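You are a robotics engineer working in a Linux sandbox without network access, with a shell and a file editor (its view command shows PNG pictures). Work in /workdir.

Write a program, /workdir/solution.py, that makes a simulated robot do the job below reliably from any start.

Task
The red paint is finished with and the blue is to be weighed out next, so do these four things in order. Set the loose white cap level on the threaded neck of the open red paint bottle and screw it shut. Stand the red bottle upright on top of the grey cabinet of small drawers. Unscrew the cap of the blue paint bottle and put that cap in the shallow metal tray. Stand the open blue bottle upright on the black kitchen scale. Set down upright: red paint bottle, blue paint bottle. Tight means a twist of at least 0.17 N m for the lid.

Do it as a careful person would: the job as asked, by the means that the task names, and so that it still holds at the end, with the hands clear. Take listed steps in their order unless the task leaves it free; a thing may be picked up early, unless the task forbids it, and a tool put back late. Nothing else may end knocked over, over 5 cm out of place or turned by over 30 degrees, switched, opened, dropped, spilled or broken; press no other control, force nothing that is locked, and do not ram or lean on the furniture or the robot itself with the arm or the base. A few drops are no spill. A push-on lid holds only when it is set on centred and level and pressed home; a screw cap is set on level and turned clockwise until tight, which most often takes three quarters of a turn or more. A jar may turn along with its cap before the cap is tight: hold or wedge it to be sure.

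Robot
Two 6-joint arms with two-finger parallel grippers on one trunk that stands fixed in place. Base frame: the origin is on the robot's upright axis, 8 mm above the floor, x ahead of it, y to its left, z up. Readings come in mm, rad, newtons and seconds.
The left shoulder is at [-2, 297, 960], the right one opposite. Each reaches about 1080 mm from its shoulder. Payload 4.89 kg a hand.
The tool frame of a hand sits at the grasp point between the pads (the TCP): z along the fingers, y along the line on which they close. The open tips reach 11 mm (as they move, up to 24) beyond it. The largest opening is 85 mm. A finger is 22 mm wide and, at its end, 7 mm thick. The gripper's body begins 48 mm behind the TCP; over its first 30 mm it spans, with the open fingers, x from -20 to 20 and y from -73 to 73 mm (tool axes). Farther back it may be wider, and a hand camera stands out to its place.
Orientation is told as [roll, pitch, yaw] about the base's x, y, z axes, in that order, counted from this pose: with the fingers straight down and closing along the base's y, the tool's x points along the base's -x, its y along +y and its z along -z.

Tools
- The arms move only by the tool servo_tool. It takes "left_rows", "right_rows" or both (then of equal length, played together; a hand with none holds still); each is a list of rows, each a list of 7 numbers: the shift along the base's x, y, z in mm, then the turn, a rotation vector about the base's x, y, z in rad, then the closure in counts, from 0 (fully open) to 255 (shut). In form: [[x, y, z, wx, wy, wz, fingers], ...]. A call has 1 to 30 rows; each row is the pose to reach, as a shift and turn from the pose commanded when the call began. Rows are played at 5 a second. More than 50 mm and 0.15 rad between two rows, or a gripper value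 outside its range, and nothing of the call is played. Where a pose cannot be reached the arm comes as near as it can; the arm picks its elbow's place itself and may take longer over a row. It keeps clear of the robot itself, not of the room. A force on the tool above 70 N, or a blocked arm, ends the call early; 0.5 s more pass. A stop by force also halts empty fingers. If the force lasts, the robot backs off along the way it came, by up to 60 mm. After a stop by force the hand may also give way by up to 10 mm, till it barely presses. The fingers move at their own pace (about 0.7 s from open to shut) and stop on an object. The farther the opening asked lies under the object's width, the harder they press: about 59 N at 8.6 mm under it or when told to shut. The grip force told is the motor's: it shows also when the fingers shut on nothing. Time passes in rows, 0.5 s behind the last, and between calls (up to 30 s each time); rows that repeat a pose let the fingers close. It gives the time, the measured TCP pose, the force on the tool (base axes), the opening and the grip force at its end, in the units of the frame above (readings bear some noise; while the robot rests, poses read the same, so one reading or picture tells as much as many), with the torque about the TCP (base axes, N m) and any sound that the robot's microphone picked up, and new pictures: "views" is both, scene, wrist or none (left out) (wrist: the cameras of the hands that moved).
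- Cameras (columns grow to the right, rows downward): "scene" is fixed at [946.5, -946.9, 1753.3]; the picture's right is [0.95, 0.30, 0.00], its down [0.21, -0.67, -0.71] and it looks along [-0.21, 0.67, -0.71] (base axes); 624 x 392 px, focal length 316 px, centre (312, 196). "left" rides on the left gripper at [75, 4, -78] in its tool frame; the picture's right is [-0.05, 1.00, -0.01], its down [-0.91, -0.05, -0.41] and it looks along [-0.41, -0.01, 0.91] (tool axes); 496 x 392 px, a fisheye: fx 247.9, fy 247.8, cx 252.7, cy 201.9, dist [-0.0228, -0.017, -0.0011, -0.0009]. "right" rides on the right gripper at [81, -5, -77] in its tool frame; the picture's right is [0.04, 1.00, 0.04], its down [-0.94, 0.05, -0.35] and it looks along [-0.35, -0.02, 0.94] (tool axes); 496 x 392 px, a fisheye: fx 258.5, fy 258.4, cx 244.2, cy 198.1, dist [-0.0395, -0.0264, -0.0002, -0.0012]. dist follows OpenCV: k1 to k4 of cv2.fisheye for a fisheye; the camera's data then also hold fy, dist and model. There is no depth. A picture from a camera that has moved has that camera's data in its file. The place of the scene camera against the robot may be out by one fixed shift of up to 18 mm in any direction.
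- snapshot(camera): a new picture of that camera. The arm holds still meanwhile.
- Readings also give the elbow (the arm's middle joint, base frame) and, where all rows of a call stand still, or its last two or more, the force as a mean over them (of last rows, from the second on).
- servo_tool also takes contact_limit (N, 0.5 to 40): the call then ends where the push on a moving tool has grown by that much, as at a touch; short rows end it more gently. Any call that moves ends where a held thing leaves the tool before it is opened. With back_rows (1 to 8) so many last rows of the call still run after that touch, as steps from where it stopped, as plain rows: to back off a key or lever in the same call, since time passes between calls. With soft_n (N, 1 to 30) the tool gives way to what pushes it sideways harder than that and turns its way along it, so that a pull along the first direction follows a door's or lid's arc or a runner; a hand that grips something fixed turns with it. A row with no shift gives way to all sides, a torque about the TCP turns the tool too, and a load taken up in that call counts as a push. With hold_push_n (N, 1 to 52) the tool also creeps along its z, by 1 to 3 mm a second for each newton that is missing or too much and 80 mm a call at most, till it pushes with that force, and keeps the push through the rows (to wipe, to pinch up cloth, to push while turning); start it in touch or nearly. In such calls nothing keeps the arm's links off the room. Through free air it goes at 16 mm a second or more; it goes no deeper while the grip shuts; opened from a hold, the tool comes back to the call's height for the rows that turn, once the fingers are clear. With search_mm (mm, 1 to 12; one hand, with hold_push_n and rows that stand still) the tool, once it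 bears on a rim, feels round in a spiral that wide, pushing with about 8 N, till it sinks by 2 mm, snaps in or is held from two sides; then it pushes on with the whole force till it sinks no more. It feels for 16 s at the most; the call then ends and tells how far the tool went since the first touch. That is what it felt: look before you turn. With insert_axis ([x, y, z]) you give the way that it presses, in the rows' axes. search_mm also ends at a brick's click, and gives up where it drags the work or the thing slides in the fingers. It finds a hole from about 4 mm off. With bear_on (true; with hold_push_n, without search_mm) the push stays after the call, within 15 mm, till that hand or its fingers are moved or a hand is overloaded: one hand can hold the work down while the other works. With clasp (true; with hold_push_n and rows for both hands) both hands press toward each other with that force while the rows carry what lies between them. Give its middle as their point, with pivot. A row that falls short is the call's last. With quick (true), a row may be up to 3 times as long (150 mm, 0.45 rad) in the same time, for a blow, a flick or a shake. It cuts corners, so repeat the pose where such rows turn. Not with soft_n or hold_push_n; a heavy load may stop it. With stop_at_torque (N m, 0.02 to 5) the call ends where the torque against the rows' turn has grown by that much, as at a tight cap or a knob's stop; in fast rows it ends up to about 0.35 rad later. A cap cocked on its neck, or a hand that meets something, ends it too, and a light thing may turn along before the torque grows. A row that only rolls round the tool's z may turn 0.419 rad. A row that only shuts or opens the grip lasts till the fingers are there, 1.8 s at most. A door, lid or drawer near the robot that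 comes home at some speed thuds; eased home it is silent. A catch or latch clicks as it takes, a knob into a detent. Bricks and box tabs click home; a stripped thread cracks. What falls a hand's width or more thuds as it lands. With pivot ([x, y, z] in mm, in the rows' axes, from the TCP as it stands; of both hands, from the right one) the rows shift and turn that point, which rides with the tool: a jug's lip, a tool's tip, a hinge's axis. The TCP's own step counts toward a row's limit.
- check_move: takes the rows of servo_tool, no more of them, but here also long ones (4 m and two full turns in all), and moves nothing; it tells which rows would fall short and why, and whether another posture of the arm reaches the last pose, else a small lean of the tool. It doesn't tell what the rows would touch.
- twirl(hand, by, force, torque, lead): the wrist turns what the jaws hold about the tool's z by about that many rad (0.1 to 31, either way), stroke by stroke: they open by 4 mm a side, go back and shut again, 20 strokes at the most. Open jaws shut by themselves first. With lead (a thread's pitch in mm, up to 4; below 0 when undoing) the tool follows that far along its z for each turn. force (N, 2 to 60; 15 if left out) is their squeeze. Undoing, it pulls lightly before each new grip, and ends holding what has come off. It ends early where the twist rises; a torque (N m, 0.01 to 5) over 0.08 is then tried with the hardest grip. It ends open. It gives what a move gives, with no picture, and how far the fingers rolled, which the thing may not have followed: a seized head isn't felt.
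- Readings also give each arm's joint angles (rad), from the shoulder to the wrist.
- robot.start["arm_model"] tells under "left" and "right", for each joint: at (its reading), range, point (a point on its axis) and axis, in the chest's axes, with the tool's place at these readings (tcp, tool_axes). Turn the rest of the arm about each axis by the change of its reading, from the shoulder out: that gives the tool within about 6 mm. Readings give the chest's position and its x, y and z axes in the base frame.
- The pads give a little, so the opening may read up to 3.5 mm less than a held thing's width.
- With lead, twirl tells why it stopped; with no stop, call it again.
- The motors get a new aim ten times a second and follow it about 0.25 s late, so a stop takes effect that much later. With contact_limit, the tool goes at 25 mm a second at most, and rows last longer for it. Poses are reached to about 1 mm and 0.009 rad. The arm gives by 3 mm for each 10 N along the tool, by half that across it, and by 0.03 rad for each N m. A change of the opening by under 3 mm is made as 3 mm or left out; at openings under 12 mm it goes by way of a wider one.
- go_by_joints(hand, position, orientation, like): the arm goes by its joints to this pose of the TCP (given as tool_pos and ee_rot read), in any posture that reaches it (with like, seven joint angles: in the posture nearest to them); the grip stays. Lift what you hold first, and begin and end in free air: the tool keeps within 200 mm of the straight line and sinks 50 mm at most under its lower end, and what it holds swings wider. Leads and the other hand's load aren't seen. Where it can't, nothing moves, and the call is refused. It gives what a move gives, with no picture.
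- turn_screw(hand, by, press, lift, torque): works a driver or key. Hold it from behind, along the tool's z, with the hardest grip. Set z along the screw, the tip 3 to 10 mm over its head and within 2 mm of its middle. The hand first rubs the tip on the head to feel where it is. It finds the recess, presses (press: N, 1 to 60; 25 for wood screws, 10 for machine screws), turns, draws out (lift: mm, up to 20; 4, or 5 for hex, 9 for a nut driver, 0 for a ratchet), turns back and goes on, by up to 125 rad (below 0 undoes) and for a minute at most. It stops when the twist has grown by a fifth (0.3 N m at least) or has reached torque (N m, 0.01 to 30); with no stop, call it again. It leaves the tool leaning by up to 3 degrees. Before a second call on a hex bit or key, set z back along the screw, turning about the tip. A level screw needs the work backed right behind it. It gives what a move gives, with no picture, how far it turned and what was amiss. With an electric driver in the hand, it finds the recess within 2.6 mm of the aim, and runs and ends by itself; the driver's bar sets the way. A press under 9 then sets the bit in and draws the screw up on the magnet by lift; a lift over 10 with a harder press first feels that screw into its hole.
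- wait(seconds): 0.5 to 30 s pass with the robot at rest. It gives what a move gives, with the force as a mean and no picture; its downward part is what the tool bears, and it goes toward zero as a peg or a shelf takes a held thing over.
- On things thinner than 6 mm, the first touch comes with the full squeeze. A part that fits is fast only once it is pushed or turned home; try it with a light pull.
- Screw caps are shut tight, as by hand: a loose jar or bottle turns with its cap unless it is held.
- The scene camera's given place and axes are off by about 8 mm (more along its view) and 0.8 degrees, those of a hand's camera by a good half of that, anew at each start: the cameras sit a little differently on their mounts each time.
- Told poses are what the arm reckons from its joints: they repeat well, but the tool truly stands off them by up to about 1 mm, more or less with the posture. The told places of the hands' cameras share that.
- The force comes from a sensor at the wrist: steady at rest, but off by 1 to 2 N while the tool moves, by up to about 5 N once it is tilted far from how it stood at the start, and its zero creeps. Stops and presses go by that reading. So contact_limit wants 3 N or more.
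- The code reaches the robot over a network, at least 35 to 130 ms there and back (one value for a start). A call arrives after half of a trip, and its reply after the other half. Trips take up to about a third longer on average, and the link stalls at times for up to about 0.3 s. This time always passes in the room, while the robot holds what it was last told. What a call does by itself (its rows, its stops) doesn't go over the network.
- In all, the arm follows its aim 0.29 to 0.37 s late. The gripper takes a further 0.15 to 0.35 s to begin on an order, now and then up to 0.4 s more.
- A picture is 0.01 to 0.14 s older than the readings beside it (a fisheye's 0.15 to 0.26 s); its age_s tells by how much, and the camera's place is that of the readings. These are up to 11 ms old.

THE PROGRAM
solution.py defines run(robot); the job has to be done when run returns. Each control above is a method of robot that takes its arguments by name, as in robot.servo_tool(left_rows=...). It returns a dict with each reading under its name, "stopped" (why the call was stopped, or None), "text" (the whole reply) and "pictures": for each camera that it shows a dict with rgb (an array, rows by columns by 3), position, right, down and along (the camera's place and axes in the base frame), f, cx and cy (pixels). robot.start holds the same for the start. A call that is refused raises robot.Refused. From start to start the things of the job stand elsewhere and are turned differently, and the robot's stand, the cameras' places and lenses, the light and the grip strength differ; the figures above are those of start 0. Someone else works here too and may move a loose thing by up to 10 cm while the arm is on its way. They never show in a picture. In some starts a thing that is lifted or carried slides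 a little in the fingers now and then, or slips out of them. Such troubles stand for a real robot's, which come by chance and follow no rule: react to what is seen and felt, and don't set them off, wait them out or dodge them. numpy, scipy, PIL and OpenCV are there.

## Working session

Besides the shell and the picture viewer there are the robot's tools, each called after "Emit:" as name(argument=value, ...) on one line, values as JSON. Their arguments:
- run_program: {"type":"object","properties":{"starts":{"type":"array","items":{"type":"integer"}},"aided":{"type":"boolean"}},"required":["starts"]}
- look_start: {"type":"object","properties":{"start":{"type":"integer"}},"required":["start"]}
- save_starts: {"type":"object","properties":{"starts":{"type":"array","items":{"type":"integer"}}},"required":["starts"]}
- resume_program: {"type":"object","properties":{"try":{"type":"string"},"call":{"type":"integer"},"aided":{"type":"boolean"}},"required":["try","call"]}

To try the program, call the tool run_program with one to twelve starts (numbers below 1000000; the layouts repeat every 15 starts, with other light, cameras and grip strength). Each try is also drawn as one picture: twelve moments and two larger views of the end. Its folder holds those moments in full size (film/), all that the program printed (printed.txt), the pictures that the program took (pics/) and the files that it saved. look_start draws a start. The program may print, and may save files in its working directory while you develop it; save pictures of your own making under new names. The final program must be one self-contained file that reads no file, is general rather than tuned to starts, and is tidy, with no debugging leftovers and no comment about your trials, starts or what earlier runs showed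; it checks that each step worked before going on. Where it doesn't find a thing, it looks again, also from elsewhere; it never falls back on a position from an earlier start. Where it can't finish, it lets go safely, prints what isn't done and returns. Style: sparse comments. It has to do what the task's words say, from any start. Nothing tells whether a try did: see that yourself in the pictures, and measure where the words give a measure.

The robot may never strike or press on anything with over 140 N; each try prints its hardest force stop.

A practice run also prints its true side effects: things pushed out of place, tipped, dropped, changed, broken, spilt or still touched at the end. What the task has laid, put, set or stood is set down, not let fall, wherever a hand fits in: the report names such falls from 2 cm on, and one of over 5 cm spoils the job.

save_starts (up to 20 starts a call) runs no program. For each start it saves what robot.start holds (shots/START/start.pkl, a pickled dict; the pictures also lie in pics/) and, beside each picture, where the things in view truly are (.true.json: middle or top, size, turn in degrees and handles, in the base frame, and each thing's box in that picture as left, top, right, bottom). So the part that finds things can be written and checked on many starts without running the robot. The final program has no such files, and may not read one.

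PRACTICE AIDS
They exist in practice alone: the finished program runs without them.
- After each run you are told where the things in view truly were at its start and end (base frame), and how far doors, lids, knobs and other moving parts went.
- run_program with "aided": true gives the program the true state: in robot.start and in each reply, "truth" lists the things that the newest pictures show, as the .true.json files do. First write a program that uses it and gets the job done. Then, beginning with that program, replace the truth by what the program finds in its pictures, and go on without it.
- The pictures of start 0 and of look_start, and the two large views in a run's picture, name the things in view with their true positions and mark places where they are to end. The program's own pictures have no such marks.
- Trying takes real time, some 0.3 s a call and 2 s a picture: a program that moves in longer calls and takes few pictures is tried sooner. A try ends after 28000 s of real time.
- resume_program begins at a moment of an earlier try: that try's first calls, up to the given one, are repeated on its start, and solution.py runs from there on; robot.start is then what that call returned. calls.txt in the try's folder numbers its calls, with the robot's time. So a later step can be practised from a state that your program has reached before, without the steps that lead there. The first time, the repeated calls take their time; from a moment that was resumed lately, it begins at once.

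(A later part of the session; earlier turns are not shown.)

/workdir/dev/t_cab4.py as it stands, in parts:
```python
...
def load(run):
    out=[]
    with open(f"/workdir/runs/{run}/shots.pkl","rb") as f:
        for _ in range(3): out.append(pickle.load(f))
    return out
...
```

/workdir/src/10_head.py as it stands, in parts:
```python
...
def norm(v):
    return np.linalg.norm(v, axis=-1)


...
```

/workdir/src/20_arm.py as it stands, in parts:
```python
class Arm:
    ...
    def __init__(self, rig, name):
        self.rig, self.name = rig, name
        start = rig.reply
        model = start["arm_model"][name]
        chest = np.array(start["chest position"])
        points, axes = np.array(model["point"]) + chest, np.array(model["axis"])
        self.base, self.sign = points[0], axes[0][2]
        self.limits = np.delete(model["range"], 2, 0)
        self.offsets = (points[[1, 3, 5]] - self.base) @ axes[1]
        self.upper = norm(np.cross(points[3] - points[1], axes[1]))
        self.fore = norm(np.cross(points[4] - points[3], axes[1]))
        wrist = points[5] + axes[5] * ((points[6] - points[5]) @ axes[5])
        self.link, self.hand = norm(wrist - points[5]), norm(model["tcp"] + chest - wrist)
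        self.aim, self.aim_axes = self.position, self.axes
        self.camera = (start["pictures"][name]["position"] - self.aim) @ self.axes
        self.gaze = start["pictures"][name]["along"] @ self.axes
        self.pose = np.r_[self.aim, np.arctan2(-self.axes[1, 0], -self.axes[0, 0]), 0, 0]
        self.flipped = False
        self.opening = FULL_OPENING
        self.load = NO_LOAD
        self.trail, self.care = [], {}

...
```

Emit:
run_program(starts=[74,75,76,77,78,79,80,81,82,83], aided=false)

```text
start 74: the program ran to its end; ended at 454 s after 148 calls; force stops 0; side effects: none; picture: runs/034_start74/film.png
truly, at the start (base frame, mm): red paint bottle middle [638.0, -231.0, 850.0], turned -94.0 degrees; small parts cabinet top top [720.0, 39.0, 1101.0], turned -51.0 degrees; blue paint bottle middle [684.0, -102.0, 850.0], turned 46.0 degrees; scrap tray middle [1036.0, -586.0, 812.0], turned 18.0 degrees; kitchen scale pan top [766.0, -335.0, 819.0], turned 22.0 degrees; top left small parts cabinet drawer middle [624.0, 148.0, 1049.0], slid to 0.0 (shut 0.0, open 125.0); model brick middle [657.0, 37.0, 1036.0], turned 137.0 degrees; top second small parts cabinet drawer middle [685.0, 73.0, 1049.0], slid to 0.0 (shut 0.0, open 125.0); model brick middle [679.0, 67.0, 1036.0], turned 162.0 degrees; second left small parts cabinet drawer middle [624.0, 148.0, 976.0], slid to -0.0 (shut 0.0, open 125.0)
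truly, at the end (base frame, mm): red paint bottle middle [716.0, 31.0, 1150.0], turned -63.0 degrees; small parts cabinet top top [720.0, 39.0, 1101.0], turned -51.0 degrees; blue paint bottle middle [767.0, -334.0, 868.0], turned 17.0 degrees; scrap tray middle [1032.0, -589.0, 812.0], turned 18.0 degrees; kitchen scale pan top [766.0, -335.0, 819.0], turned 22.0 degrees; top right small parts cabinet drawer middle [809.0, -77.0, 1049.0], slid to 0.0 (shut 0.0, open 125.0); second right small parts cabinet drawer middle [809.0, -77.0, 976.0], slid to 0.0 (shut 0.0, open 125.0); top third small parts cabinet drawer middle [747.0, -2.0, 1049.0], slid to 0.0 (shut 0.0, open 125.0); lid middle [716.0, 31.0, 1195.0], turned 137.0 degrees; second third small parts cabinet drawer middle [747.0, -2.0, 976.0], slid to 0.0 (shut 0.0, open 125.0); third right small parts cabinet drawer middle [809.0, -77.0, 903.0], slid to 0.0 (shut 0.0, open 125.0); model brick middle [657.0, 37.0, 1036.0], turned 137.0 degrees; kitchen scale middle [772.0, -352.0, 810.0], turned 22.0 degrees; top second small parts cabinet drawer middle [685.0, 73.0, 1049.0], slid to 0.0 (shut 0.0, open 125.0); lid middle [972.0, -170.0, 895.0], turned -49.0 degrees; third third small parts cabinet drawer middle [747.0, -2.0, 903.0], slid to 0.0 (shut 0.0, open 125.0)
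truly, parts that move: top left small parts cabinet drawer slides from 0 (shut) to 125 (open) mm: 0 at the start, 0 to 0 on the way, 0 at the end; top second small parts cabinet drawer slides from 0 (shut) to 125 (open) mm: 0 at the start, 0 to 0 on the way, 0 at the end; second left small parts cabinet drawer slides from 0 (shut) to 125 (open) mm: -0 at the start, -0 to -0 on the way, -0 at the end; second second small parts cabinet drawer slides from 0 (shut) to 125 (open) mm: 0 at the start, 0 to 0 on the way, 0 at the end; third left small parts cabinet drawer slides from 0 (shut) to 125 (open) mm: 0 at the start, 0 to 0 on the way, 0 at the end; top third small parts cabinet drawer slides from 0 (shut) to 125 (open) mm: 0 at the start, 0 to 0 on the way, 0 at the end; bottom left small parts cabinet drawer slides from 0 (shut) to 125 (open) mm: 0 at the start, 0 to 0 on the way, 0 at the end; third second small parts cabinet drawer slides from 0 (shut) to 125 (open) mm: 0 at the start, 0 to 0 on the way, 0 at the end
Done.

start 75: the program ran to its end; ended at 487 s after 150 calls; force stops 0; side effects: none; picture: runs/034_start75/film.png
truly, at the start (base frame, mm): red paint bottle middle [566.0, 84.0, 841.0], turned -4.0 degrees; small parts cabinet top top [756.0, 82.0, 1092.0], turned -45.0 degrees; blue paint bottle middle [616.0, -92.0, 841.0], turned -23.0 degrees; scrap tray middle [1093.0, -483.0, 803.0], turned -165.0 degrees; kitchen scale pan top [883.0, -303.0, 810.0], turned 38.0 degrees; top left small parts cabinet drawer middle [650.0, 181.0, 1040.0], slid to 0.0 (shut 0.0, open 125.0); model brick middle [689.0, 114.0, 1027.0], turned -169.0 degrees; second left small parts cabinet drawer middle [650.0, 181.0, 967.0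], slid to -0.0 (shut 0.0, open 125.0); top second small parts cabinet drawer middle [718.0, 113.0, 1040.0], slid to 0.0 (shut 0.0, open 125.0)
truly, at the end (base frame, mm): red paint bottle middle [750.0, 77.0, 1142.0], turned -3.0 degrees; small parts cabinet top top [756.0, 82.0, 1092.0], turned -45.0 degrees; blue paint bottle middle [882.0, -304.0, 860.0], turned -42.0 degrees; scrap tray middle [1091.0, -487.0, 803.0], turned -165.0 degrees; kitchen scale pan top [883.0, -303.0, 810.0], turned 38.0 degrees; top right small parts cabinet drawer middle [856.0, -24.0, 1040.0], slid to 0.0 (shut 0.0, open 125.0); kitchen scale middle [894.0, -317.0, 801.0], turned 38.0 degrees; kitchen scale tare button middle [990.0, -351.0, 812.0], slid to -0.0 (shut 0.0, open 2.0); second right small parts cabinet drawer middle [856.0, -24.0, 967.0], slid to 0.0 (shut 0.0, open 125.0); top left small parts cabinet drawer middle [650.0, 181.0, 1040.0], slid to 0.0 (shut 0.0, open 125.0); lid middle [1075.0, -198.0, 886.0], turned -38.0 degrees; lid middle [1035.0, -144.0, 886.0], turned 0.0 degrees; second left small parts cabinet drawer middle [650.0, 181.0, 967.0], slid to -0.0 (shut 0.0, open 125.0); top third small parts cabinet drawer middle [787.0, 44.0, 1040.0], slid to 0.0 (shut 0.0, open 125.0); lid middle [1136.0, -255.0, 886.0], turned -38.0 degrees; third right small parts cabinet drawer middle [856.0, -24.0, 894.0], slid to 0.0 (shut 0.0, open 125.0)
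truly, parts that move: top left small parts cabinet drawer slides from 0 (shut) to 125 (open) mm: 0 at the start, 0 to 0 on the way, 0 at the end; second left small parts cabinet drawer slides from 0 (shut) to 125 (open) mm: -0 at the start, -0 to -0 on the way, -0 at the end; top second small parts cabinet drawer slides from 0 (shut) to 125 (open) mm: 0 at the start, 0 to 0 on the way, 0 at the end; third left small parts cabinet drawer slides from 0 (shut) to 125 (open) mm: 0 at the start, 0 to 0 on the way, 0 at the end; second second small parts cabinet drawer slides from 0 (shut) to 125 (open) mm: 0 at the start, 0 to 0 on the way, 0 at the end; bottom left small parts cabinet drawer slides from 0 (shut) to 125 (open) mm: 0 at the start, 0 to 0 on the way, 0 at the end; third second small parts cabinet drawer slides from 0 (shut) to 125 (open) mm: 0 at the start, 0 to 0 on the way, 0 at the end; top third small parts cabinet drawer slides from 0 (shut) to 125 (open) mm: 0 at the start, 0 to 0 on the way, 0 at the end
Done.

start 76: the program ran to its end; ended at 521 s after 163 calls; force stops 0; side effects: none; picture: runs/034_start76/film.png
truly, at the start (base frame, mm): red paint bottle middle [597.0, -38.0, 850.0], turned -108.0 degrees; small parts cabinet top top [738.0, 84.0, 1101.0], turned -44.0 degrees; blue paint bottle middle [998.0, -240.0, 850.0], turned -113.0 degrees; scrap tray middle [1122.0, -471.0, 812.0], turned -122.0 degrees; kitchen scale pan top [927.0, -346.0, 819.0], turned 36.0 degrees; top left small parts cabinet drawer middle [629.0, 181.0, 1049.0], slid to 0.0 (shut 0.0, open 125.0); model brick middle [676.0, 75.0, 1036.0], turned 144.0 degrees; top second small parts cabinet drawer middle [700.0, 114.0, 1049.0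], slid to 0.0 (shut 0.0, open 125.0); second left small parts cabinet drawer middle [629.0, 181.0, 976.0], slid to -0.0 (shut 0.0, open 125.0); model brick middle [715.0, 101.0, 1036.0], turned 177.0 degrees
truly, at the end (base frame, mm): red paint bottle middle [731.0, 76.0, 1150.0], turned -108.0 degrees; small parts cabinet top top [738.0, 84.0, 1101.0], turned -44.0 degrees; blue paint bottle middle [927.0, -345.0, 868.0], turned -99.0 degrees; scrap tray middle [1120.0, -474.0, 812.0], turned -122.0 degrees; kitchen scale pan top [927.0, -346.0, 819.0], turned 36.0 degrees; kitchen scale middle [938.0, -360.0, 810.0], turned 36.0 degrees; lid middle [1057.0, -187.0, 895.0], turned -25.0 degrees; lid middle [1115.0, -234.0, 895.0], turned -63.0 degrees; kitchen scale tare button middle [1033.0, -397.0, 820.0], slid to -0.0 (shut 0.0, open 2.0); lid middle [1178.0, -295.0, 895.0], turned -15.0 degrees; top right small parts cabinet drawer middle [840.0, -20.0, 1049.0], slid to 0.0 (shut 0.0, open 125.0); top left small parts cabinet drawer middle [629.0, 181.0, 1049.0], slid to 0.0 (shut 0.0, open 125.0); violet paint bottle middle [1057.0, -187.0, 850.0], turned -25.0 degrees; sand paint bottle middle [1115.0, -234.0, 850.0], turned -63.0 degrees; foam offcut middle [1109.0, -466.0, 811.0], turned -75.0 degrees; second right small parts cabinet drawer middle [840.0, -20.0, 976.0], slid to 0.0 (shut 0.0, open 125.0)
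truly, parts that move: top left small parts cabinet drawer slides from 0 (shut) to 125 (open) mm: 0 at the start, 0 to 0 on the way, 0 at the end; top second small parts cabinet drawer slides from 0 (shut) to 125 (open) mm: 0 at the start, 0 to 0 on the way, 0 at the end; second left small parts cabinet drawer slides from 0 (shut) to 125 (open) mm: -0 at the start, -0 to -0 on the way, -0 at the end; second second small parts cabinet drawer slides from 0 (shut) to 125 (open) mm: 0 at the start, 0 to 0 on the way, 0 at the end; third left small parts cabinet drawer slides from 0 (shut) to 125 (open) mm: 0 at the start, 0 to 0 on the way, 0 at the end; bottom left small parts cabinet drawer slides from 0 (shut) to 125 (open) mm: 0 at the start, 0 to 0 on the way, 0 at the end; third second small parts cabinet drawer slides from 0 (shut) to 125 (open) mm: 0 at the start, 0 to 0 on the way, 0 at the end; top third small parts cabinet drawer slides from 0 (shut) to 125 (open) mm: 0 at the start, 0 to 0 on the way, 0 at the end
Done.

start 77: the program ran to its end; ended at 561 s after 159 calls; force stops 0; side effects: none; picture: runs/034_start77/film.png
truly, at the start (base frame, mm): red paint bottle middle [403.0, -474.0, 855.0], turned 40.0 degrees; small parts cabinet top top [637.0, -396.0, 1106.0], turned -85.0 degrees; blue paint bottle middle [517.0, -383.0, 855.0], turned -140.0 degrees; scrap tray middle [548.0, -990.0, 817.0], turned -162.0 degrees; kitchen scale pan top [498.0, -718.0, 824.0], turned -14.0 degrees; model brick middle [584.0, -362.0, 1040.0], turned 103.0 degrees; top third small parts cabinet drawer middle [637.0, -445.0, 1053.0], slid to 0.0 (shut 0.0, open 125.0); top right small parts cabinet drawer middle [646.0, -542.0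, 1053.0], slid to 0.0 (shut 0.0, open 125.0); top second small parts cabinet drawer middle [627.0, -348.0, 1053.0], slid to 0.0 (shut 0.0, open 125.0); model brick middle [592.0, -478.0, 967.0], turned 106.0 degrees; second third small parts cabinet drawer middle [637.0, -445.0, 980.0], slid to 0.0 (shut 0.0, open 125.0); top left small parts cabinet drawer middle [618.0, -252.0, 1053.0], slid to 0.0 (shut 0.0, open 125.0); second right small parts cabinet drawer middle [646.0, -542.0, 980.0], slid to 0.0 (shut 0.0, open 125.0); second second small parts cabinet drawer middle [627.0, -348.0, 980.0], slid to 0.0 (shut 0.0, open 125.0); lid middle [517.0, -383.0, 899.0], turned -140.0 degrees
truly, at the end (base frame, mm): red paint bottle middle [629.0, -400.0, 1155.0], turned 55.0 degrees; small parts cabinet top top [637.0, -396.0, 1106.0], turned -85.0 degrees; blue paint bottle middle [497.0, -716.0, 873.0], turned 131.0 degrees; scrap tray middle [548.0, -990.0, 817.0], turned -162.0 degrees; kitchen scale pan top [498.0, -718.0, 824.0], turned -14.0 degrees; top right small parts cabinet drawer middle [646.0, -542.0, 1053.0], slid to 0.0 (shut 0.0, open 125.0); second right small parts cabinet drawer middle [646.0, -542.0, 980.0], slid to 0.0 (shut 0.0, open 125.0); top third small parts cabinet drawer middle [637.0, -445.0, 1053.0], slid to 0.0 (shut 0.0, open 125.0); model brick middle [592.0, -478.0, 967.0], turned 106.0 degrees; lid middle [629.0, -400.0, 1199.0], turned 96.0 degrees; second third small parts cabinet drawer middle [637.0, -445.0, 980.0], slid to 0.0 (shut 0.0, open 125.0); model brick middle [584.0, -362.0, 1040.0], turned 103.0 degrees; third right small parts cabinet drawer middle [646.0, -542.0, 907.0], slid to 0.0 (shut 0.0, open 125.0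); top second small parts cabinet drawer middle [627.0, -348.0, 1053.0], slid to 0.0 (shut 0.0, open 125.0); third third small parts cabinet drawer middle [637.0, -445.0, 907.0], slid to 0.0 (shut 0.0, open 125.0); lid middle [722.0, -713.0, 899.0], turned -7.0 degrees
truly, parts that move: top third small parts cabinet drawer slides from 0 (shut) to 125 (open) mm: 0 at the start, 0 to 0 on the way, 0 at the end; top right small parts cabinet drawer slides from 0 (shut) to 125 (open) mm: 0 at the start, 0 to 0 on the way, 0 at the end; top second small parts cabinet drawer slides from 0 (shut) to 125 (open) mm: 0 at the start, 0 to 0 on the way, 0 at the end; second third small parts cabinet drawer slides from 0 (shut) to 125 (open) mm: 0 at the start, 0 to 0 on the way, 0 at the end; top left small parts cabinet drawer slides from 0 (shut) to 125 (open) mm: 0 at the start, 0 to 0 on the way, 0 at the end; second right small parts cabinet drawer slides from 0 (shut) to 125 (open) mm: 0 at the start, 0 to 0 on the way, 0 at the end; second second small parts cabinet drawer slides from 0 (shut) to 125 (open) mm: 0 at the start, 0 to 0 on the way, 0 at the end; second left small parts cabinet drawer slides from 0 (shut) to 125 (open) mm: -0 at the start, -0 to -0 on the way, -0 at the end
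Done.

start 78: the program ran to its end; ended at 482 s after 147 calls; force stops 0; side effects: none; picture: runs/034_start78/film.png
truly, at the start (base frame, mm): red paint bottle middle [706.0, -243.0, 843.0], turned 35.0 degrees; small parts cabinet top top [777.0, 77.0, 1094.0], turned -46.0 degrees; blue paint bottle middle [701.0, -29.0, 843.0], turned 100.0 degrees; scrap tray middle [1028.0, -526.0, 805.0], turned 174.0 degrees; kitchen scale pan top [871.0, -344.0, 812.0], turned 51.0 degrees; top left small parts cabinet drawer middle [673.0, 179.0, 1041.0], slid to 0.0 (shut 0.0, open 125.0); model brick middle [727.0, 58.0, 1028.0], turned 137.0 degrees; top second small parts cabinet drawer middle [740.0, 109.0, 1041.0], slid to 0.0 (shut 0.0, open 125.0); second left small parts cabinet drawer middle [673.0, 179.0, 968.0], slid to -0.0 (shut 0.0, open 125.0); model brick middle [751.0, 95.0, 1028.0], turned 176.0 degrees
truly, at the end (base frame, mm): red paint bottle middle [774.0, 69.0, 1143.0], turned 63.0 degrees; small parts cabinet top top [777.0, 77.0, 1094.0], turned -46.0 degrees; blue paint bottle middle [870.0, -344.0, 861.0], turned 87.0 degrees; scrap tray middle [1024.0, -529.0, 805.0], turned 174.0 degrees; kitchen scale pan top [871.0, -344.0, 812.0], turned 51.0 degrees; kitchen scale middle [884.0, -356.0, 803.0], turned 51.0 degrees; kitchen scale tare button middle [986.0, -367.0, 813.0], slid to -0.0 (shut 0.0, open 2.0); top right small parts cabinet drawer middle [874.0, -31.0, 1041.0], slid to 0.0 (shut 0.0, open 125.0); top left small parts cabinet drawer middle [673.0, 179.0, 1041.0], slid to 0.0 (shut 0.0, open 125.0); foam offcut middle [990.0, -535.0, 803.0], turned -89.0 degrees; second right small parts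 cabinet drawer middle [874.0, -31.0, 968.0], slid to 0.0 (shut 0.0, open 125.0); lid middle [1060.0, -177.0, 887.0], turned -11.0 degrees; foam offcut middle [1026.0, -514.0, 803.0], turned -139.0 degrees; second left small parts cabinet drawer middle [673.0, 179.0, 968.0], slid to -0.0 (shut 0.0, open 125.0); lid middle [1036.0, -536.0, 806.0], turned 71.0 degrees; lid middle [1117.0, -235.0, 887.0], turned -72.0 degrees
truly, parts that move: top left small parts cabinet drawer slides from 0 (shut) to 125 (open) mm: 0 at the start, 0 to 0 on the way, 0 at the end; top second small parts cabinet drawer slides from 0 (shut) to 125 (open) mm: 0 at the start, 0 to 0 on the way, 0 at the end; second left small parts cabinet drawer slides from 0 (shut) to 125 (open) mm: -0 at the start, -0 to -0 on the way, -0 at the end; top third small parts cabinet drawer slides from 0 (shut) to 125 (open) mm: 0 at the start, 0 to 0 on the way, 0 at the end; second second small parts cabinet drawer slides from 0 (shut) to 125 (open) mm: 0 at the start, 0 to 0 on the way, 0 at the end; second third small parts cabinet drawer slides from 0 (shut) to 125 (open) mm: 0 at the start, 0 to 0 on the way, 0 at the end; top right small parts cabinet drawer slides from 0 (shut) to 125 (open) mm: 0 at the start, 0 to 0 on the way, 0 at the end; third second small parts cabinet drawer slides from 0 (shut) to 125 (open) mm: 0 at the start, 0 to 0 on the way, 0 at the end
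Done.

start 79: the program ran to its end; ended at 419 s after 139 calls; force stops 0; side effects: none; picture: runs/034_start79/film.png
truly, at the start (base frame, mm): red paint bottle middle [651.0, -259.0, 846.0], turned 7.0 degrees; small parts cabinet top top [761.0, -9.0, 1097.0], turned -50.0 degrees; blue paint bottle middle [745.0, -294.0, 846.0], turned -69.0 degrees; scrap tray middle [1002.0, -655.0, 808.0], turned 39.0 degrees; kitchen scale pan top [844.0, -416.0, 815.0], turned 36.0 degrees; top left small parts cabinet drawer middle [665.0, 100.0, 1045.0], slid to 0.0 (shut 0.0, open 125.0); model brick middle [683.0, 12.0, 1032.0], turned 170.0 degrees; top second small parts cabinet drawer middle [726.0, 26.0, 1045.0], slid to 0.0 (shut 0.0, open 125.0); second left small parts cabinet drawer middle [665.0, 100.0, 972.0], slid to -0.0 (shut 0.0, open 125.0)
truly, at the end (base frame, mm): red paint bottle middle [755.0, -16.0, 1146.0], turned 37.0 degrees; small parts cabinet top top [761.0, -9.0, 1097.0], turned -50.0 degrees; blue paint bottle middle [842.0, -416.0, 864.0], turned -85.0 degrees; scrap tray middle [1003.0, -655.0, 808.0], turned 39.0 degrees; kitchen scale pan top [844.0, -416.0, 815.0], turned 36.0 degrees; kitchen scale middle [854.0, -431.0, 806.0], turned 36.0 degrees; kitchen scale tare button middle [949.0, -468.0, 816.0], slid to -0.0 (shut 0.0, open 2.0); top right small parts cabinet drawer middle [850.0, -124.0, 1045.0], slid to 0.0 (shut 0.0, open 125.0); lid middle [1058.0, -319.0, 891.0], turned -2.0 degrees; lid middle [1016.0, -266.0, 891.0], turned -72.0 degrees; second right small parts cabinet drawer middle [850.0, -124.0, 972.0], slid to 0.0 (shut 0.0, open 125.0); lid middle [1105.0, -368.0, 891.0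], turned -53.0 degrees; foam offcut middle [970.0, -667.0, 807.0], turned 36.0 degrees; lid middle [1012.0, -646.0, 809.0], turned -145.0 degrees; sand paint bottle middle [1058.0, -319.0, 846.0], turned -2.0 degrees; violet paint bottle middle [1016.0, -266.0, 846.0], turned -72.0 degrees
truly, parts that move: top left small parts cabinet drawer slides from 0 (shut) to 125 (open) mm: 0 at the start, 0 to 0 on the way, 0 at the end; top second small parts cabinet drawer slides from 0 (shut) to 125 (open) mm: 0 at the start, 0 to 0 on the way, 0 at the end; second left small parts cabinet drawer slides from 0 (shut) to 125 (open) mm: -0 at the start, -0 to -0 on the way, -0 at the end; third left small parts cabinet drawer slides from 0 (shut) to 125 (open) mm: 0 at the start, 0 to 0 on the way, 0 at the end; top third small parts cabinet drawer slides from 0 (shut) to 125 (open) mm: 0 at the start, 0 to 0 on the way, 0 at the end; second second small parts cabinet drawer slides from 0 (shut) to 125 (open) mm: 0 at the start, 0 to 0 on the way, 0 at the end; second third small parts cabinet drawer slides from 0 (shut) to 125 (open) mm: 0 at the start, 0 to 0 on the way, 0 at the end; top right small parts cabinet drawer slides from 0 (shut) to 125 (open) mm: 0 at the start, 0 to 0 on the way, 0 at the end
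Done.

start 80: the program ran to its end; ended at 628 s after 189 calls; force stops 0; side effects: none; picture: runs/034_start80/film.png
truly, at the start (base frame, mm): red paint bottle middle [527.0, -699.0, 855.0], turned 46.0 degrees; small parts cabinet top top [641.0, -420.0, 1106.0], turned -88.0 degrees; blue paint bottle middle [406.0, -598.0, 855.0], turned 92.0 degrees; scrap tray middle [469.0, -1117.0, 817.0], turned 73.0 degrees; kitchen scale pan top [421.0, -901.0, 824.0], turned 19.0 degrees; top left small parts cabinet drawer middle [631.0, -275.0, 1053.0], slid to 0.0 (shut 0.0, open 125.0); model brick middle [590.0, -383.0, 1040.0], turned 100.0 degrees; top second small parts cabinet drawer middle [634.0, -371.0, 1053.0], slid to 0.0 (shut 0.0, open 125.0); top third small parts cabinet drawer middle [638.0, -468.0, 1053.0], slid to 0.0 (shut 0.0, open 125.0); second left small parts cabinet drawer middle [631.0, -275.0, 980.0], slid to -0.0 (shut 0.0, open 125.0)
truly, at the end (base frame, mm): red paint bottle middle [632.0, -423.0, 1155.0], turned 70.0 degrees; small parts cabinet top top [641.0, -420.0, 1106.0], turned -88.0 degrees; blue paint bottle middle [421.0, -901.0, 873.0], turned 67.0 degrees; scrap tray middle [470.0, -1117.0, 817.0], turned 73.0 degrees; kitchen scale pan top [421.0, -901.0, 824.0], turned 19.0 degrees; kitchen scale middle [427.0, -918.0, 815.0], turned 19.0 degrees; kitchen scale tare button middle [507.0, -981.0, 825.0], slid to -0.0 (shut 0.0, open 2.0); foam offcut middle [471.0, -1082.0, 815.0], turned 170.0 degrees; lid middle [462.0, -1107.0, 821.0], turned 15.0 degrees; foam offcut middle [449.0, -1145.0, 815.0], turned 70.0 degrees; foam offcut middle [485.0, -1122.0, 815.0], turned 124.0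 degrees; lid middle [680.0, -937.0, 899.0], turned -120.0 degrees; lid middle [690.0, -1018.0, 899.0], turned -72.0 degrees; lid middle [697.0, -871.0, 899.0], turned -56.0 degrees
truly, parts that move: top left small parts cabinet drawer slides from 0 (shut) to 125 (open) mm: 0 at the start, 0 to 0 on the way, 0 at the end; top second small parts cabinet drawer slides from 0 (shut) to 125 (open) mm: 0 at the start, 0 to 0 on the way, 0 at the end; top third small parts cabinet drawer slides from 0 (shut) to 125 (open) mm: 0 at the start, 0 to 0 on the way, 0 at the end; second left small parts cabinet drawer slides from 0 (shut) to 125 (open) mm: -0 at the start, -0 to -0 on the way, -0 at the end; second second small parts cabinet drawer slides from 0 (shut) to 125 (open) mm: 0 at the start, 0 to 0 on the way, 0 at the end; second third small parts cabinet drawer slides from 0 (shut) to 125 (open) mm: 0 at the start, 0 to 0 on the way, 0 at the end; top right small parts cabinet drawer slides from 0 (shut) to 125 (open) mm: 0 at the start, 0 to 0 on the way, 0 at the end; third second small parts cabinet drawer slides from 0 (shut) to 125 (open) mm: 0 at the start, 0 to 0 on the way, 0 at the end
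uncap_blue: the load has slipped out of the fingers
Done.

start 81: the program ran to its end; ended at 461 s after 148 calls; force stops 0; side effects: none; picture: runs/034_start81/film.png
truly, at the start (base frame, mm): red paint bottle middle [679.0, -131.0, 842.0], turned -111.0 degrees; small parts cabinet top top [712.0, 145.0, 1093.0], turned -44.0 degrees; blue paint bottle middle [597.0, -113.0, 842.0], turned -140.0 degrees; scrap tray middle [1061.0, -503.0, 804.0], turned -140.0 degrees; kitchen scale pan top [867.0, -297.0, 811.0], turned 38.0 degrees; top left small parts cabinet drawer middle [603.0, 242.0, 1041.0], slid to 0.0 (shut 0.0, open 125.0); model brick middle [658.0, 131.0, 1028.0], turned 144.0 degrees; top second small parts cabinet drawer middle [673.0, 175.0, 1041.0], slid to 0.0 (shut 0.0, open 125.0); model brick middle [667.0, 169.0, 1028.0], turned 169.0 degrees; second left small parts cabinet drawer middle [603.0, 242.0, 968.0], slid to -0.0 (shut 0.0, open 125.0); second second small parts cabinet drawer middle [673.0, 175.0, 968.0], slid to 0.0 (shut 0.0, open 125.0); top third small parts cabinet drawer middle [743.0, 108.0, 1041.0], slid to 0.0 (shut 0.0, open 125.0)
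truly, at the end (base frame, mm): red paint bottle middle [707.0, 136.0, 1142.0], turned -86.0 degrees; small parts cabinet top top [712.0, 145.0, 1093.0], turned -44.0 degrees; blue paint bottle middle [867.0, -297.0, 860.0], turned -156.0 degrees; scrap tray middle [1061.0, -503.0, 804.0], turned -140.0 degrees; kitchen scale pan top [867.0, -297.0, 811.0], turned 38.0 degrees; top left small parts cabinet drawer middle [603.0, 242.0, 1041.0], slid to 0.0 (shut 0.0, open 125.0); second left small parts cabinet drawer middle [603.0, 242.0, 968.0], slid to -0.0 (shut 0.0, open 125.0); kitchen scale middle [878.0, -311.0, 802.0], turned 38.0 degrees; kitchen scale tare button middle [974.0, -344.0, 812.0], slid to -0.0 (shut 0.0, open 2.0); third left small parts cabinet drawer middle [603.0, 242.0, 895.0], slid to 0.0 (shut 0.0, open 125.0); top second small parts cabinet drawer middle [673.0, 175.0, 1041.0], slid to 0.0 (shut 0.0, open 125.0); top right small parts cabinet drawer middle [813.0, 41.0, 1041.0], slid to 0.0 (shut 0.0, open 125.0); lid middle [1048.0, -126.0, 887.0], turned -2.0 degrees; lid middle [1096.0, -181.0, 887.0], turned -85.0 degrees; model brick middle [658.0, 131.0, 1028.0], turned 144.0 degrees; second second small parts cabinet drawer middle [673.0, 175.0, 968.0], slid to 0.0 (shut 0.0, open 125.0)
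truly, parts that move: top left small parts cabinet drawer slides from 0 (shut) to 125 (open) mm: 0 at the start, 0 to 0 on the way, 0 at the end; top second small parts cabinet drawer slides from 0 (shut) to 125 (open) mm: 0 at the start, 0 to 0 on the way, 0 at the end; second left small parts cabinet drawer slides from 0 (shut) to 125 (open) mm: -0 at the start, -0 to -0 on the way, -0 at the end; second second small parts cabinet drawer slides from 0 (shut) to 125 (open) mm: 0 at the start, 0 to 0 on the way, 0 at the end; top third small parts cabinet drawer slides from 0 (shut) to 125 (open) mm: 0 at the start, 0 to 0 on the way, 0 at the end; third left small parts cabinet drawer slides from 0 (shut) to 125 (open) mm: 0 at the start, 0 to 0 on the way, 0 at the end; bottom left small parts cabinet drawer slides from 0 (shut) to 125 (open) mm: 0 at the start, 0 to 0 on the way, 0 at the end; third second small parts cabinet drawer slides from 0 (shut) to 125 (open) mm: 0 at the start, 0 to 0 on the way, 0 at the end
Done.

start 82: the program ran to its end; ended at 502 s after 161 calls; force stops 0; side effects: none; picture: runs/034_start82/film.png
truly, at the start (base frame, mm): red paint bottle middle [468.0, -276.0, 853.0], turned -176.0 degrees; small parts cabinet top top [668.0, -400.0, 1104.0], turned -88.0 degrees; blue paint bottle middle [501.0, -359.0, 853.0], turned 138.0 degrees; scrap tray middle [482.0, -1073.0, 815.0], turned -131.0 degrees; kitchen scale pan top [489.0, -717.0, 822.0], turned 9.0 degrees; model brick middle [617.0, -363.0, 1038.0], turned 100.0 degrees; top left small parts cabinet drawer middle [658.0, -255.0, 1051.0], slid to 0.0 (shut 0.0, open 125.0)
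truly, at the end (base frame, mm): red paint bottle middle [660.0, -403.0, 1153.0], turned 168.0 degrees; small parts cabinet top top [668.0, -400.0, 1104.0], turned -88.0 degrees; blue paint bottle middle [489.0, -717.0, 871.0], turned 92.0 degrees; scrap tray middle [483.0, -1072.0, 815.0], turned -131.0 degrees; kitchen scale pan top [489.0, -717.0, 822.0], turned 9.0 degrees; top right small parts cabinet drawer middle [667.0, -546.0, 1051.0], slid to 0.0 (shut 0.0, open 125.0); kitchen scale tare button middle [559.0, -811.0, 823.0], slid to -0.0 (shut 0.0, open 2.0); kitchen scale middle [492.0, -734.0, 813.0], turned 9.0 degrees; second right small parts cabinet drawer middle [667.0, -546.0, 978.0], slid to 0.0 (shut 0.0, open 125.0); lid middle [745.0, -788.0, 897.0], turned -72.0 degrees; lid middle [735.0, -711.0, 897.0], turned -107.0 degrees; lid middle [752.0, -858.0, 897.0], turned -81.0 degrees; third right small parts cabinet drawer middle [667.0, -546.0, 905.0], slid to 0.0 (shut 0.0, open 125.0); top third small parts cabinet drawer middle [664.0, -449.0, 1051.0], slid to 0.0 (shut 0.0, open 125.0); sand paint bottle middle [745.0, -788.0, 853.0], turned -72.0 degrees; violet paint bottle middle [735.0, -711.0, 853.0], turned -107.0 degrees
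truly, parts that move: top left small parts cabinet drawer slides from 0 (shut) to 125 (open) mm: 0 at the start, 0 to 0 on the way, 0 at the end; top second small parts cabinet drawer slides from 0 (shut) to 125 (open) mm: 0 at the start, 0 to 0 on the way, 0 at the end; top third small parts cabinet drawer slides from 0 (shut) to 125 (open) mm: 0 at the start, 0 to 0 on the way, 0 at the end; second second small parts cabinet drawer slides from 0 (shut) to 125 (open) mm: 0 at the start, 0 to 0 on the way, 0 at the end; second left small parts cabinet drawer slides from 0 (shut) to 125 (open) mm: -0 at the start, -0 to -0 on the way, -0 at the end; second third small parts cabinet drawer slides from 0 (shut) to 125 (open) mm: 0 at the start, 0 to 0 on the way, 0 at the end; top right small parts cabinet drawer slides from 0 (shut) to 125 (open) mm: 0 at the start, 0 to 0 on the way, 0 at the end; third second small parts cabinet drawer slides from 0 (shut) to 125 (open) mm: 0 at the start, 0 to 0 on the way, 0 at the end
Done.

start 83: the program ran to its end; ended at 581 s after 193 calls; force stops 0; side effects: none; picture: runs/034_start83/film.png
truly, at the start (base frame, mm): red paint bottle middle [580.0, -272.0, 842.0], turned -49.0 degrees; small parts cabinet top top [718.0, 25.0, 1093.0], turned -51.0 degrees; blue paint bottle middle [652.0, -138.0, 842.0], turned -11.0 degrees; scrap tray middle [1006.0, -557.0, 804.0], turned 12.0 degrees; kitchen scale pan top [770.0, -393.0, 811.0], turned 54.0 degrees; top left small parts cabinet drawer middle [623.0, 135.0, 1041.0], slid to 0.0 (shut 0.0, open 125.0); model brick middle [655.0, 24.0, 1028.0], turned 137.0 degrees; top second small parts cabinet drawer middle [684.0, 60.0, 1041.0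], slid to 0.0 (shut 0.0, open 125.0); second left small parts cabinet drawer middle [623.0, 135.0, 968.0], slid to -0.0 (shut 0.0, open 125.0); model brick middle [692.0, 43.0, 1028.0], turned 155.0 degrees; second second small parts cabinet drawer middle [684.0, 60.0, 968.0], slid to 0.0 (shut 0.0, open 125.0); top third small parts cabinet drawer middle [745.0, -16.0, 1041.0], slid to 0.0 (shut 0.0, open 125.0)
truly, at the end (base frame, mm): red paint bottle middle [712.0, 18.0, 1142.0], turned -28.0 degrees; small parts cabinet top top [718.0, 25.0, 1093.0], turned -51.0 degrees; blue paint bottle middle [769.0, -392.0, 860.0], turned -41.0 degrees; scrap tray middle [1007.0, -557.0, 804.0], turned 12.0 degrees; kitchen scale pan top [770.0, -393.0, 811.0], turned 54.0 degrees; kitchen scale middle [785.0, -403.0, 802.0], turned 54.0 degrees; kitchen scale tare button middle [887.0, -409.0, 812.0], slid to -0.0 (shut 0.0, open 2.0); top left small parts cabinet drawer middle [623.0, 135.0, 1041.0], slid to 0.0 (shut 0.0, open 125.0); top right small parts cabinet drawer middle [806.0, -91.0, 1041.0], slid to 0.0 (shut 0.0, open 125.0); lid middle [961.0, -249.0, 887.0], turned 6.0 degrees; lid middle [1055.0, -364.0, 887.0], turned -102.0 degrees; lid middle [1024.0, -292.0, 887.0], turned -1.0 degrees; second left small parts cabinet drawer middle [623.0, 135.0, 968.0], slid to -0.0 (shut 0.0, open 125.0); foam offcut middle [972.0, -553.0, 803.0], turned 9.0 degrees; second right small parts cabinet drawer middle [806.0, -91.0, 968.0], slid to 0.0 (shut 0.0, open 125.0); violet paint bottle middle [961.0, -249.0, 842.0], turned 6.0 degrees
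truly, parts that move: top left small parts cabinet drawer slides from 0 (shut) to 125 (open) mm: 0 at the start, 0 to 0 on the way, 0 at the end; top second small parts cabinet drawer slides from 0 (shut) to 125 (open) mm: 0 at the start, 0 to 0 on the way, 0 at the end; second left small parts cabinet drawer slides from 0 (shut) to 125 (open) mm: -0 at the start, -0 to -0 on the way, -0 at the end; second second small parts cabinet drawer slides from 0 (shut) to 125 (open) mm: 0 at the start, 0 to 0 on the way, 0 at the end; top third small parts cabinet drawer slides from 0 (shut) to 125 (open) mm: 0 at the start, 0 to 0 on the way, 0 at the end; third left small parts cabinet drawer slides from 0 (shut) to 125 (open) mm: 0 at the start, 0 to 0 on the way, 0 at the end; bottom left small parts cabinet drawer slides from 0 (shut) to 125 (open) mm: 0 at the start, 0 to 0 on the way, 0 at the end; third second small parts cabinet drawer slides from 0 (shut) to 125 (open) mm: 0 at the start, 0 to 0 on the way, 0 at the end
cap_red: the cap did not go onto the neck
Done.
```

```bash
cd /workdir
for s in 74 80 83; do ls runs/034_start$s; ls runs/034_start$s/pics | tail -12 | tr '\n' ' '; echo; done; cat runs/034_start83/calls.txt | cut -c1-170 | sed -n 40,110p
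```

```text
calls.txt
film
film.png
pics
printed.txt
solution.py
164_right.json 164_right.png 166_right.json 166_right.png 169_right.json 169_right.png 176_right.json 176_right.png 181_right.json 181_right.png 183_right.json 183_right.png 
calls.txt
film
film.png
pics
printed.txt
solution.py
211_right.json 211_right.png 213_right.json 213_right.png 217_right.json 217_right.png 223_right.json 223_right.png 228_right.json 228_right.png 230_right.json 230_right.png 
calls.txt
film
film.png
pics
printed.txt
solution.py
215_right.json 215_right.png 217_right.json 217_right.png 221_right.json 221_right.png 227_right.json 227_right.png 231_right.json 231_right.png 234_right.json 234_right.png 
40 132.3 s servo_tool
41 134.2 s servo_tool
42 135.1 s servo_tool
43 136.9 s servo_tool
44 143.7 s servo_tool
45 145.4 s servo_tool
46 147.0 s servo_tool
47 147.9 s servo_tool
48 150.7 s servo_tool
49 155.8 s servo_tool
50 157.5 s servo_tool
51 161.5 s servo_tool
52 166.1 s servo_tool
53 167.7 s servo_tool
54 170.2 s servo_tool
55 171.1 s servo_tool
56 172.7 s servo_tool
57 174.3 s servo_tool
58 176.4 s servo_tool
59 180.3 s servo_tool
60 183.7 s servo_tool
61 188.4 s servo_tool
62 189.3 s servo_tool
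63 192.7 s servo_tool
64 193.6 s servo_tool
65 197.2 s servo_tool
66 198.1 s servo_tool
67 206.9 s servo_tool
68 207.8 s servo_tool
69 212.9 s servo_tool
70 213.8 s servo_tool
71 216.1 s servo_tool
72 217.8 s servo_tool
73 221.6 s servo_tool
74 222.9 s servo_tool
75 224.8 s servo_tool
76 225.7 s servo_tool
77 230.1 s servo_tool
78 233.4 s servo_tool
79 234.4 s servo_tool
80 235.3 s servo_tool
81 237.0 s servo_tool
82 243.7 s servo_tool
83 245.4 s servo_tool
84 246.4 s servo_tool
85 247.3 s servo_tool
86 249.3 s servo_tool
87 252.0 s servo_tool
88 252.9 s servo_tool
89 255.2 s servo_tool
90 261.9 s servo_tool
91 263.8 s servo_tool
92 265.1 s servo_tool
93 268.5 s servo_tool
94 272.3 s servo_tool
95 275.8 s servo_tool
96 277.4 s servo_tool
97 304.7 s twirl
98 306.2 s servo_tool
99 308.0 s servo_tool
100 309.5 s servo_tool
101 310.6 s servo_tool
102 313.8 s servo_tool
103 315.1 s servo_tool
104 316.8 s servo_tool
105 318.1 s servo_tool
106 320.2 s servo_tool
107 324.1 s servo_tool
108 327.4 s servo_tool
109 329.4 s servo_tool
110 330.3 s servo_tool
```

View /workdir/runs/034_start80/film.png

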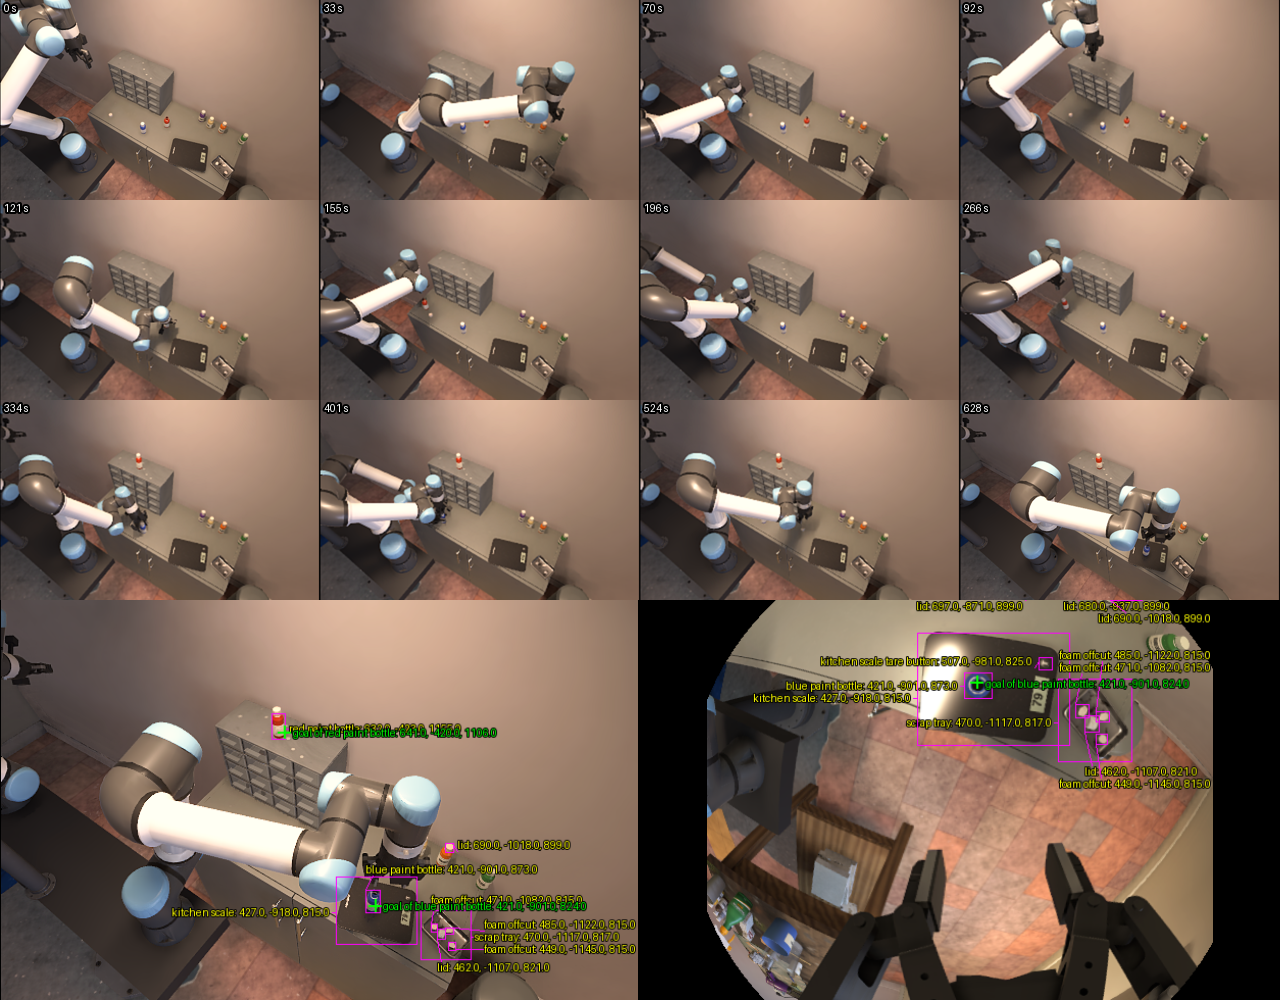

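```bash
cd /workdir && cat runs/034_start74/pics/183_right.json | head -c 700; echo; cat > dev/ends.py <<'E'
"""python3 dev/ends.py RUN 'start:tray x,y,z:red x,y,z:blue x,y,z' ... -> /tmp/ends.png"""
import sys, json, glob, cv2, numpy as np
def proj(c, p):
    v = np.array([c['right'], c['down'], c['along']]) @ (np.array(p, float) - c['position'])
    r = np.hypot(*v[:2]) + 1e-9; a = np.arctan2(r, v[2])
    k = np.polyval(np.r_[c['dist'][::-1], 1], a * a)
    return np.array([c['cx'] + c['f'] * v[0] / r * a * k, c['cy'] + c['fy'] * v[1] / r * a * k]), np.linalg.norm(v), a
def crops(run, p, size, far, n, amax=0.75):
    out = []
    for f in sorted(glob.glob(run + '/pics/*_right.json'))[::-1]:
        c = json.load(open(f)); px, d, a = proj(c, p)
        if d < far and a < amax and 20 < px[1] < 372:
            im = cv2.imread(f[:-4] + 'png'); s = size * c['f'] / d
            M = np.array([[200 / s, 0, 100 - px[0] * 200 / s], [0, 200 / s, 100 - px[1] * 200 / s]])
            t = cv2.warpAffine(im, M, (200, 200), flags=cv2.INTER_CUBIC)
            cv2.putText(t, run.split('start')[1] + ' #' + f.split('/')[-1][:3], (3, 14), 0, 0.45, (0, 255, 255), 1)
            out.append(t)
            if len(out) == n: break
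    return out + [np.zeros((200, 200, 3), np.uint8)] * (n - len(out))
rows = []
for arg in sys.argv[2:]:
    s, *ps = arg.split(':'); tray, red, blue = [list(map(float, p.split(','))) for p in ps]
    run = f'runs/{sys.argv[1]}_start{s}'
    rows.append(np.hstack(crops(run, tray, 160, 300, 2, 0.5) + crops(run, red, 150, 260, 1) + crops(run, blue, 170, 260, 1)))
if len(rows) % 2: rows.append(0 * rows[0])
cv2.imwrite('/tmp/ends.png', np.vstack([np.hstack(rows[i:i + 2]) for i in range(0, len(rows), 2)]))
E
python3 dev/ends.py 034 74:1032,-589,812:716,31,1150:767,-334,868 75:1091,-487,803:750,77,1142:882,-304,860 76:1120,-474,812:731,76,1150:927,-345,868 77:548,-990,817:629,-400,1155:497,-716,873 78:1024,-529,805:774,69,1143:870,-344,861 79:1003,-655,808:755,-16,1146:842,-416,864 80:470,-1117,817:632,-423,1155:421,-901,873 81:1061,-503,804:707,136,1142:867,-297,860 82:483,-1072,815:660,-403,1153:489,-717,871 83:1007,-557,804:712,18,1142:769,-392,860
```

```text
{"position": [768.0, -337.3, 1238.5], "right": [-0.8385, -0.5445, -0.0189], "down": [-0.486, 0.732, 0.4775], "along": [-0.2461, 0.4095, -0.8785], "f": 257.0, "cx": 248.0, "cy": 193.1, "fy": 256.9, "dist": [-0.0253, -0.0127, 0.0018, -0.0012], "model": "fisheye", "age_s": 0.224}
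```

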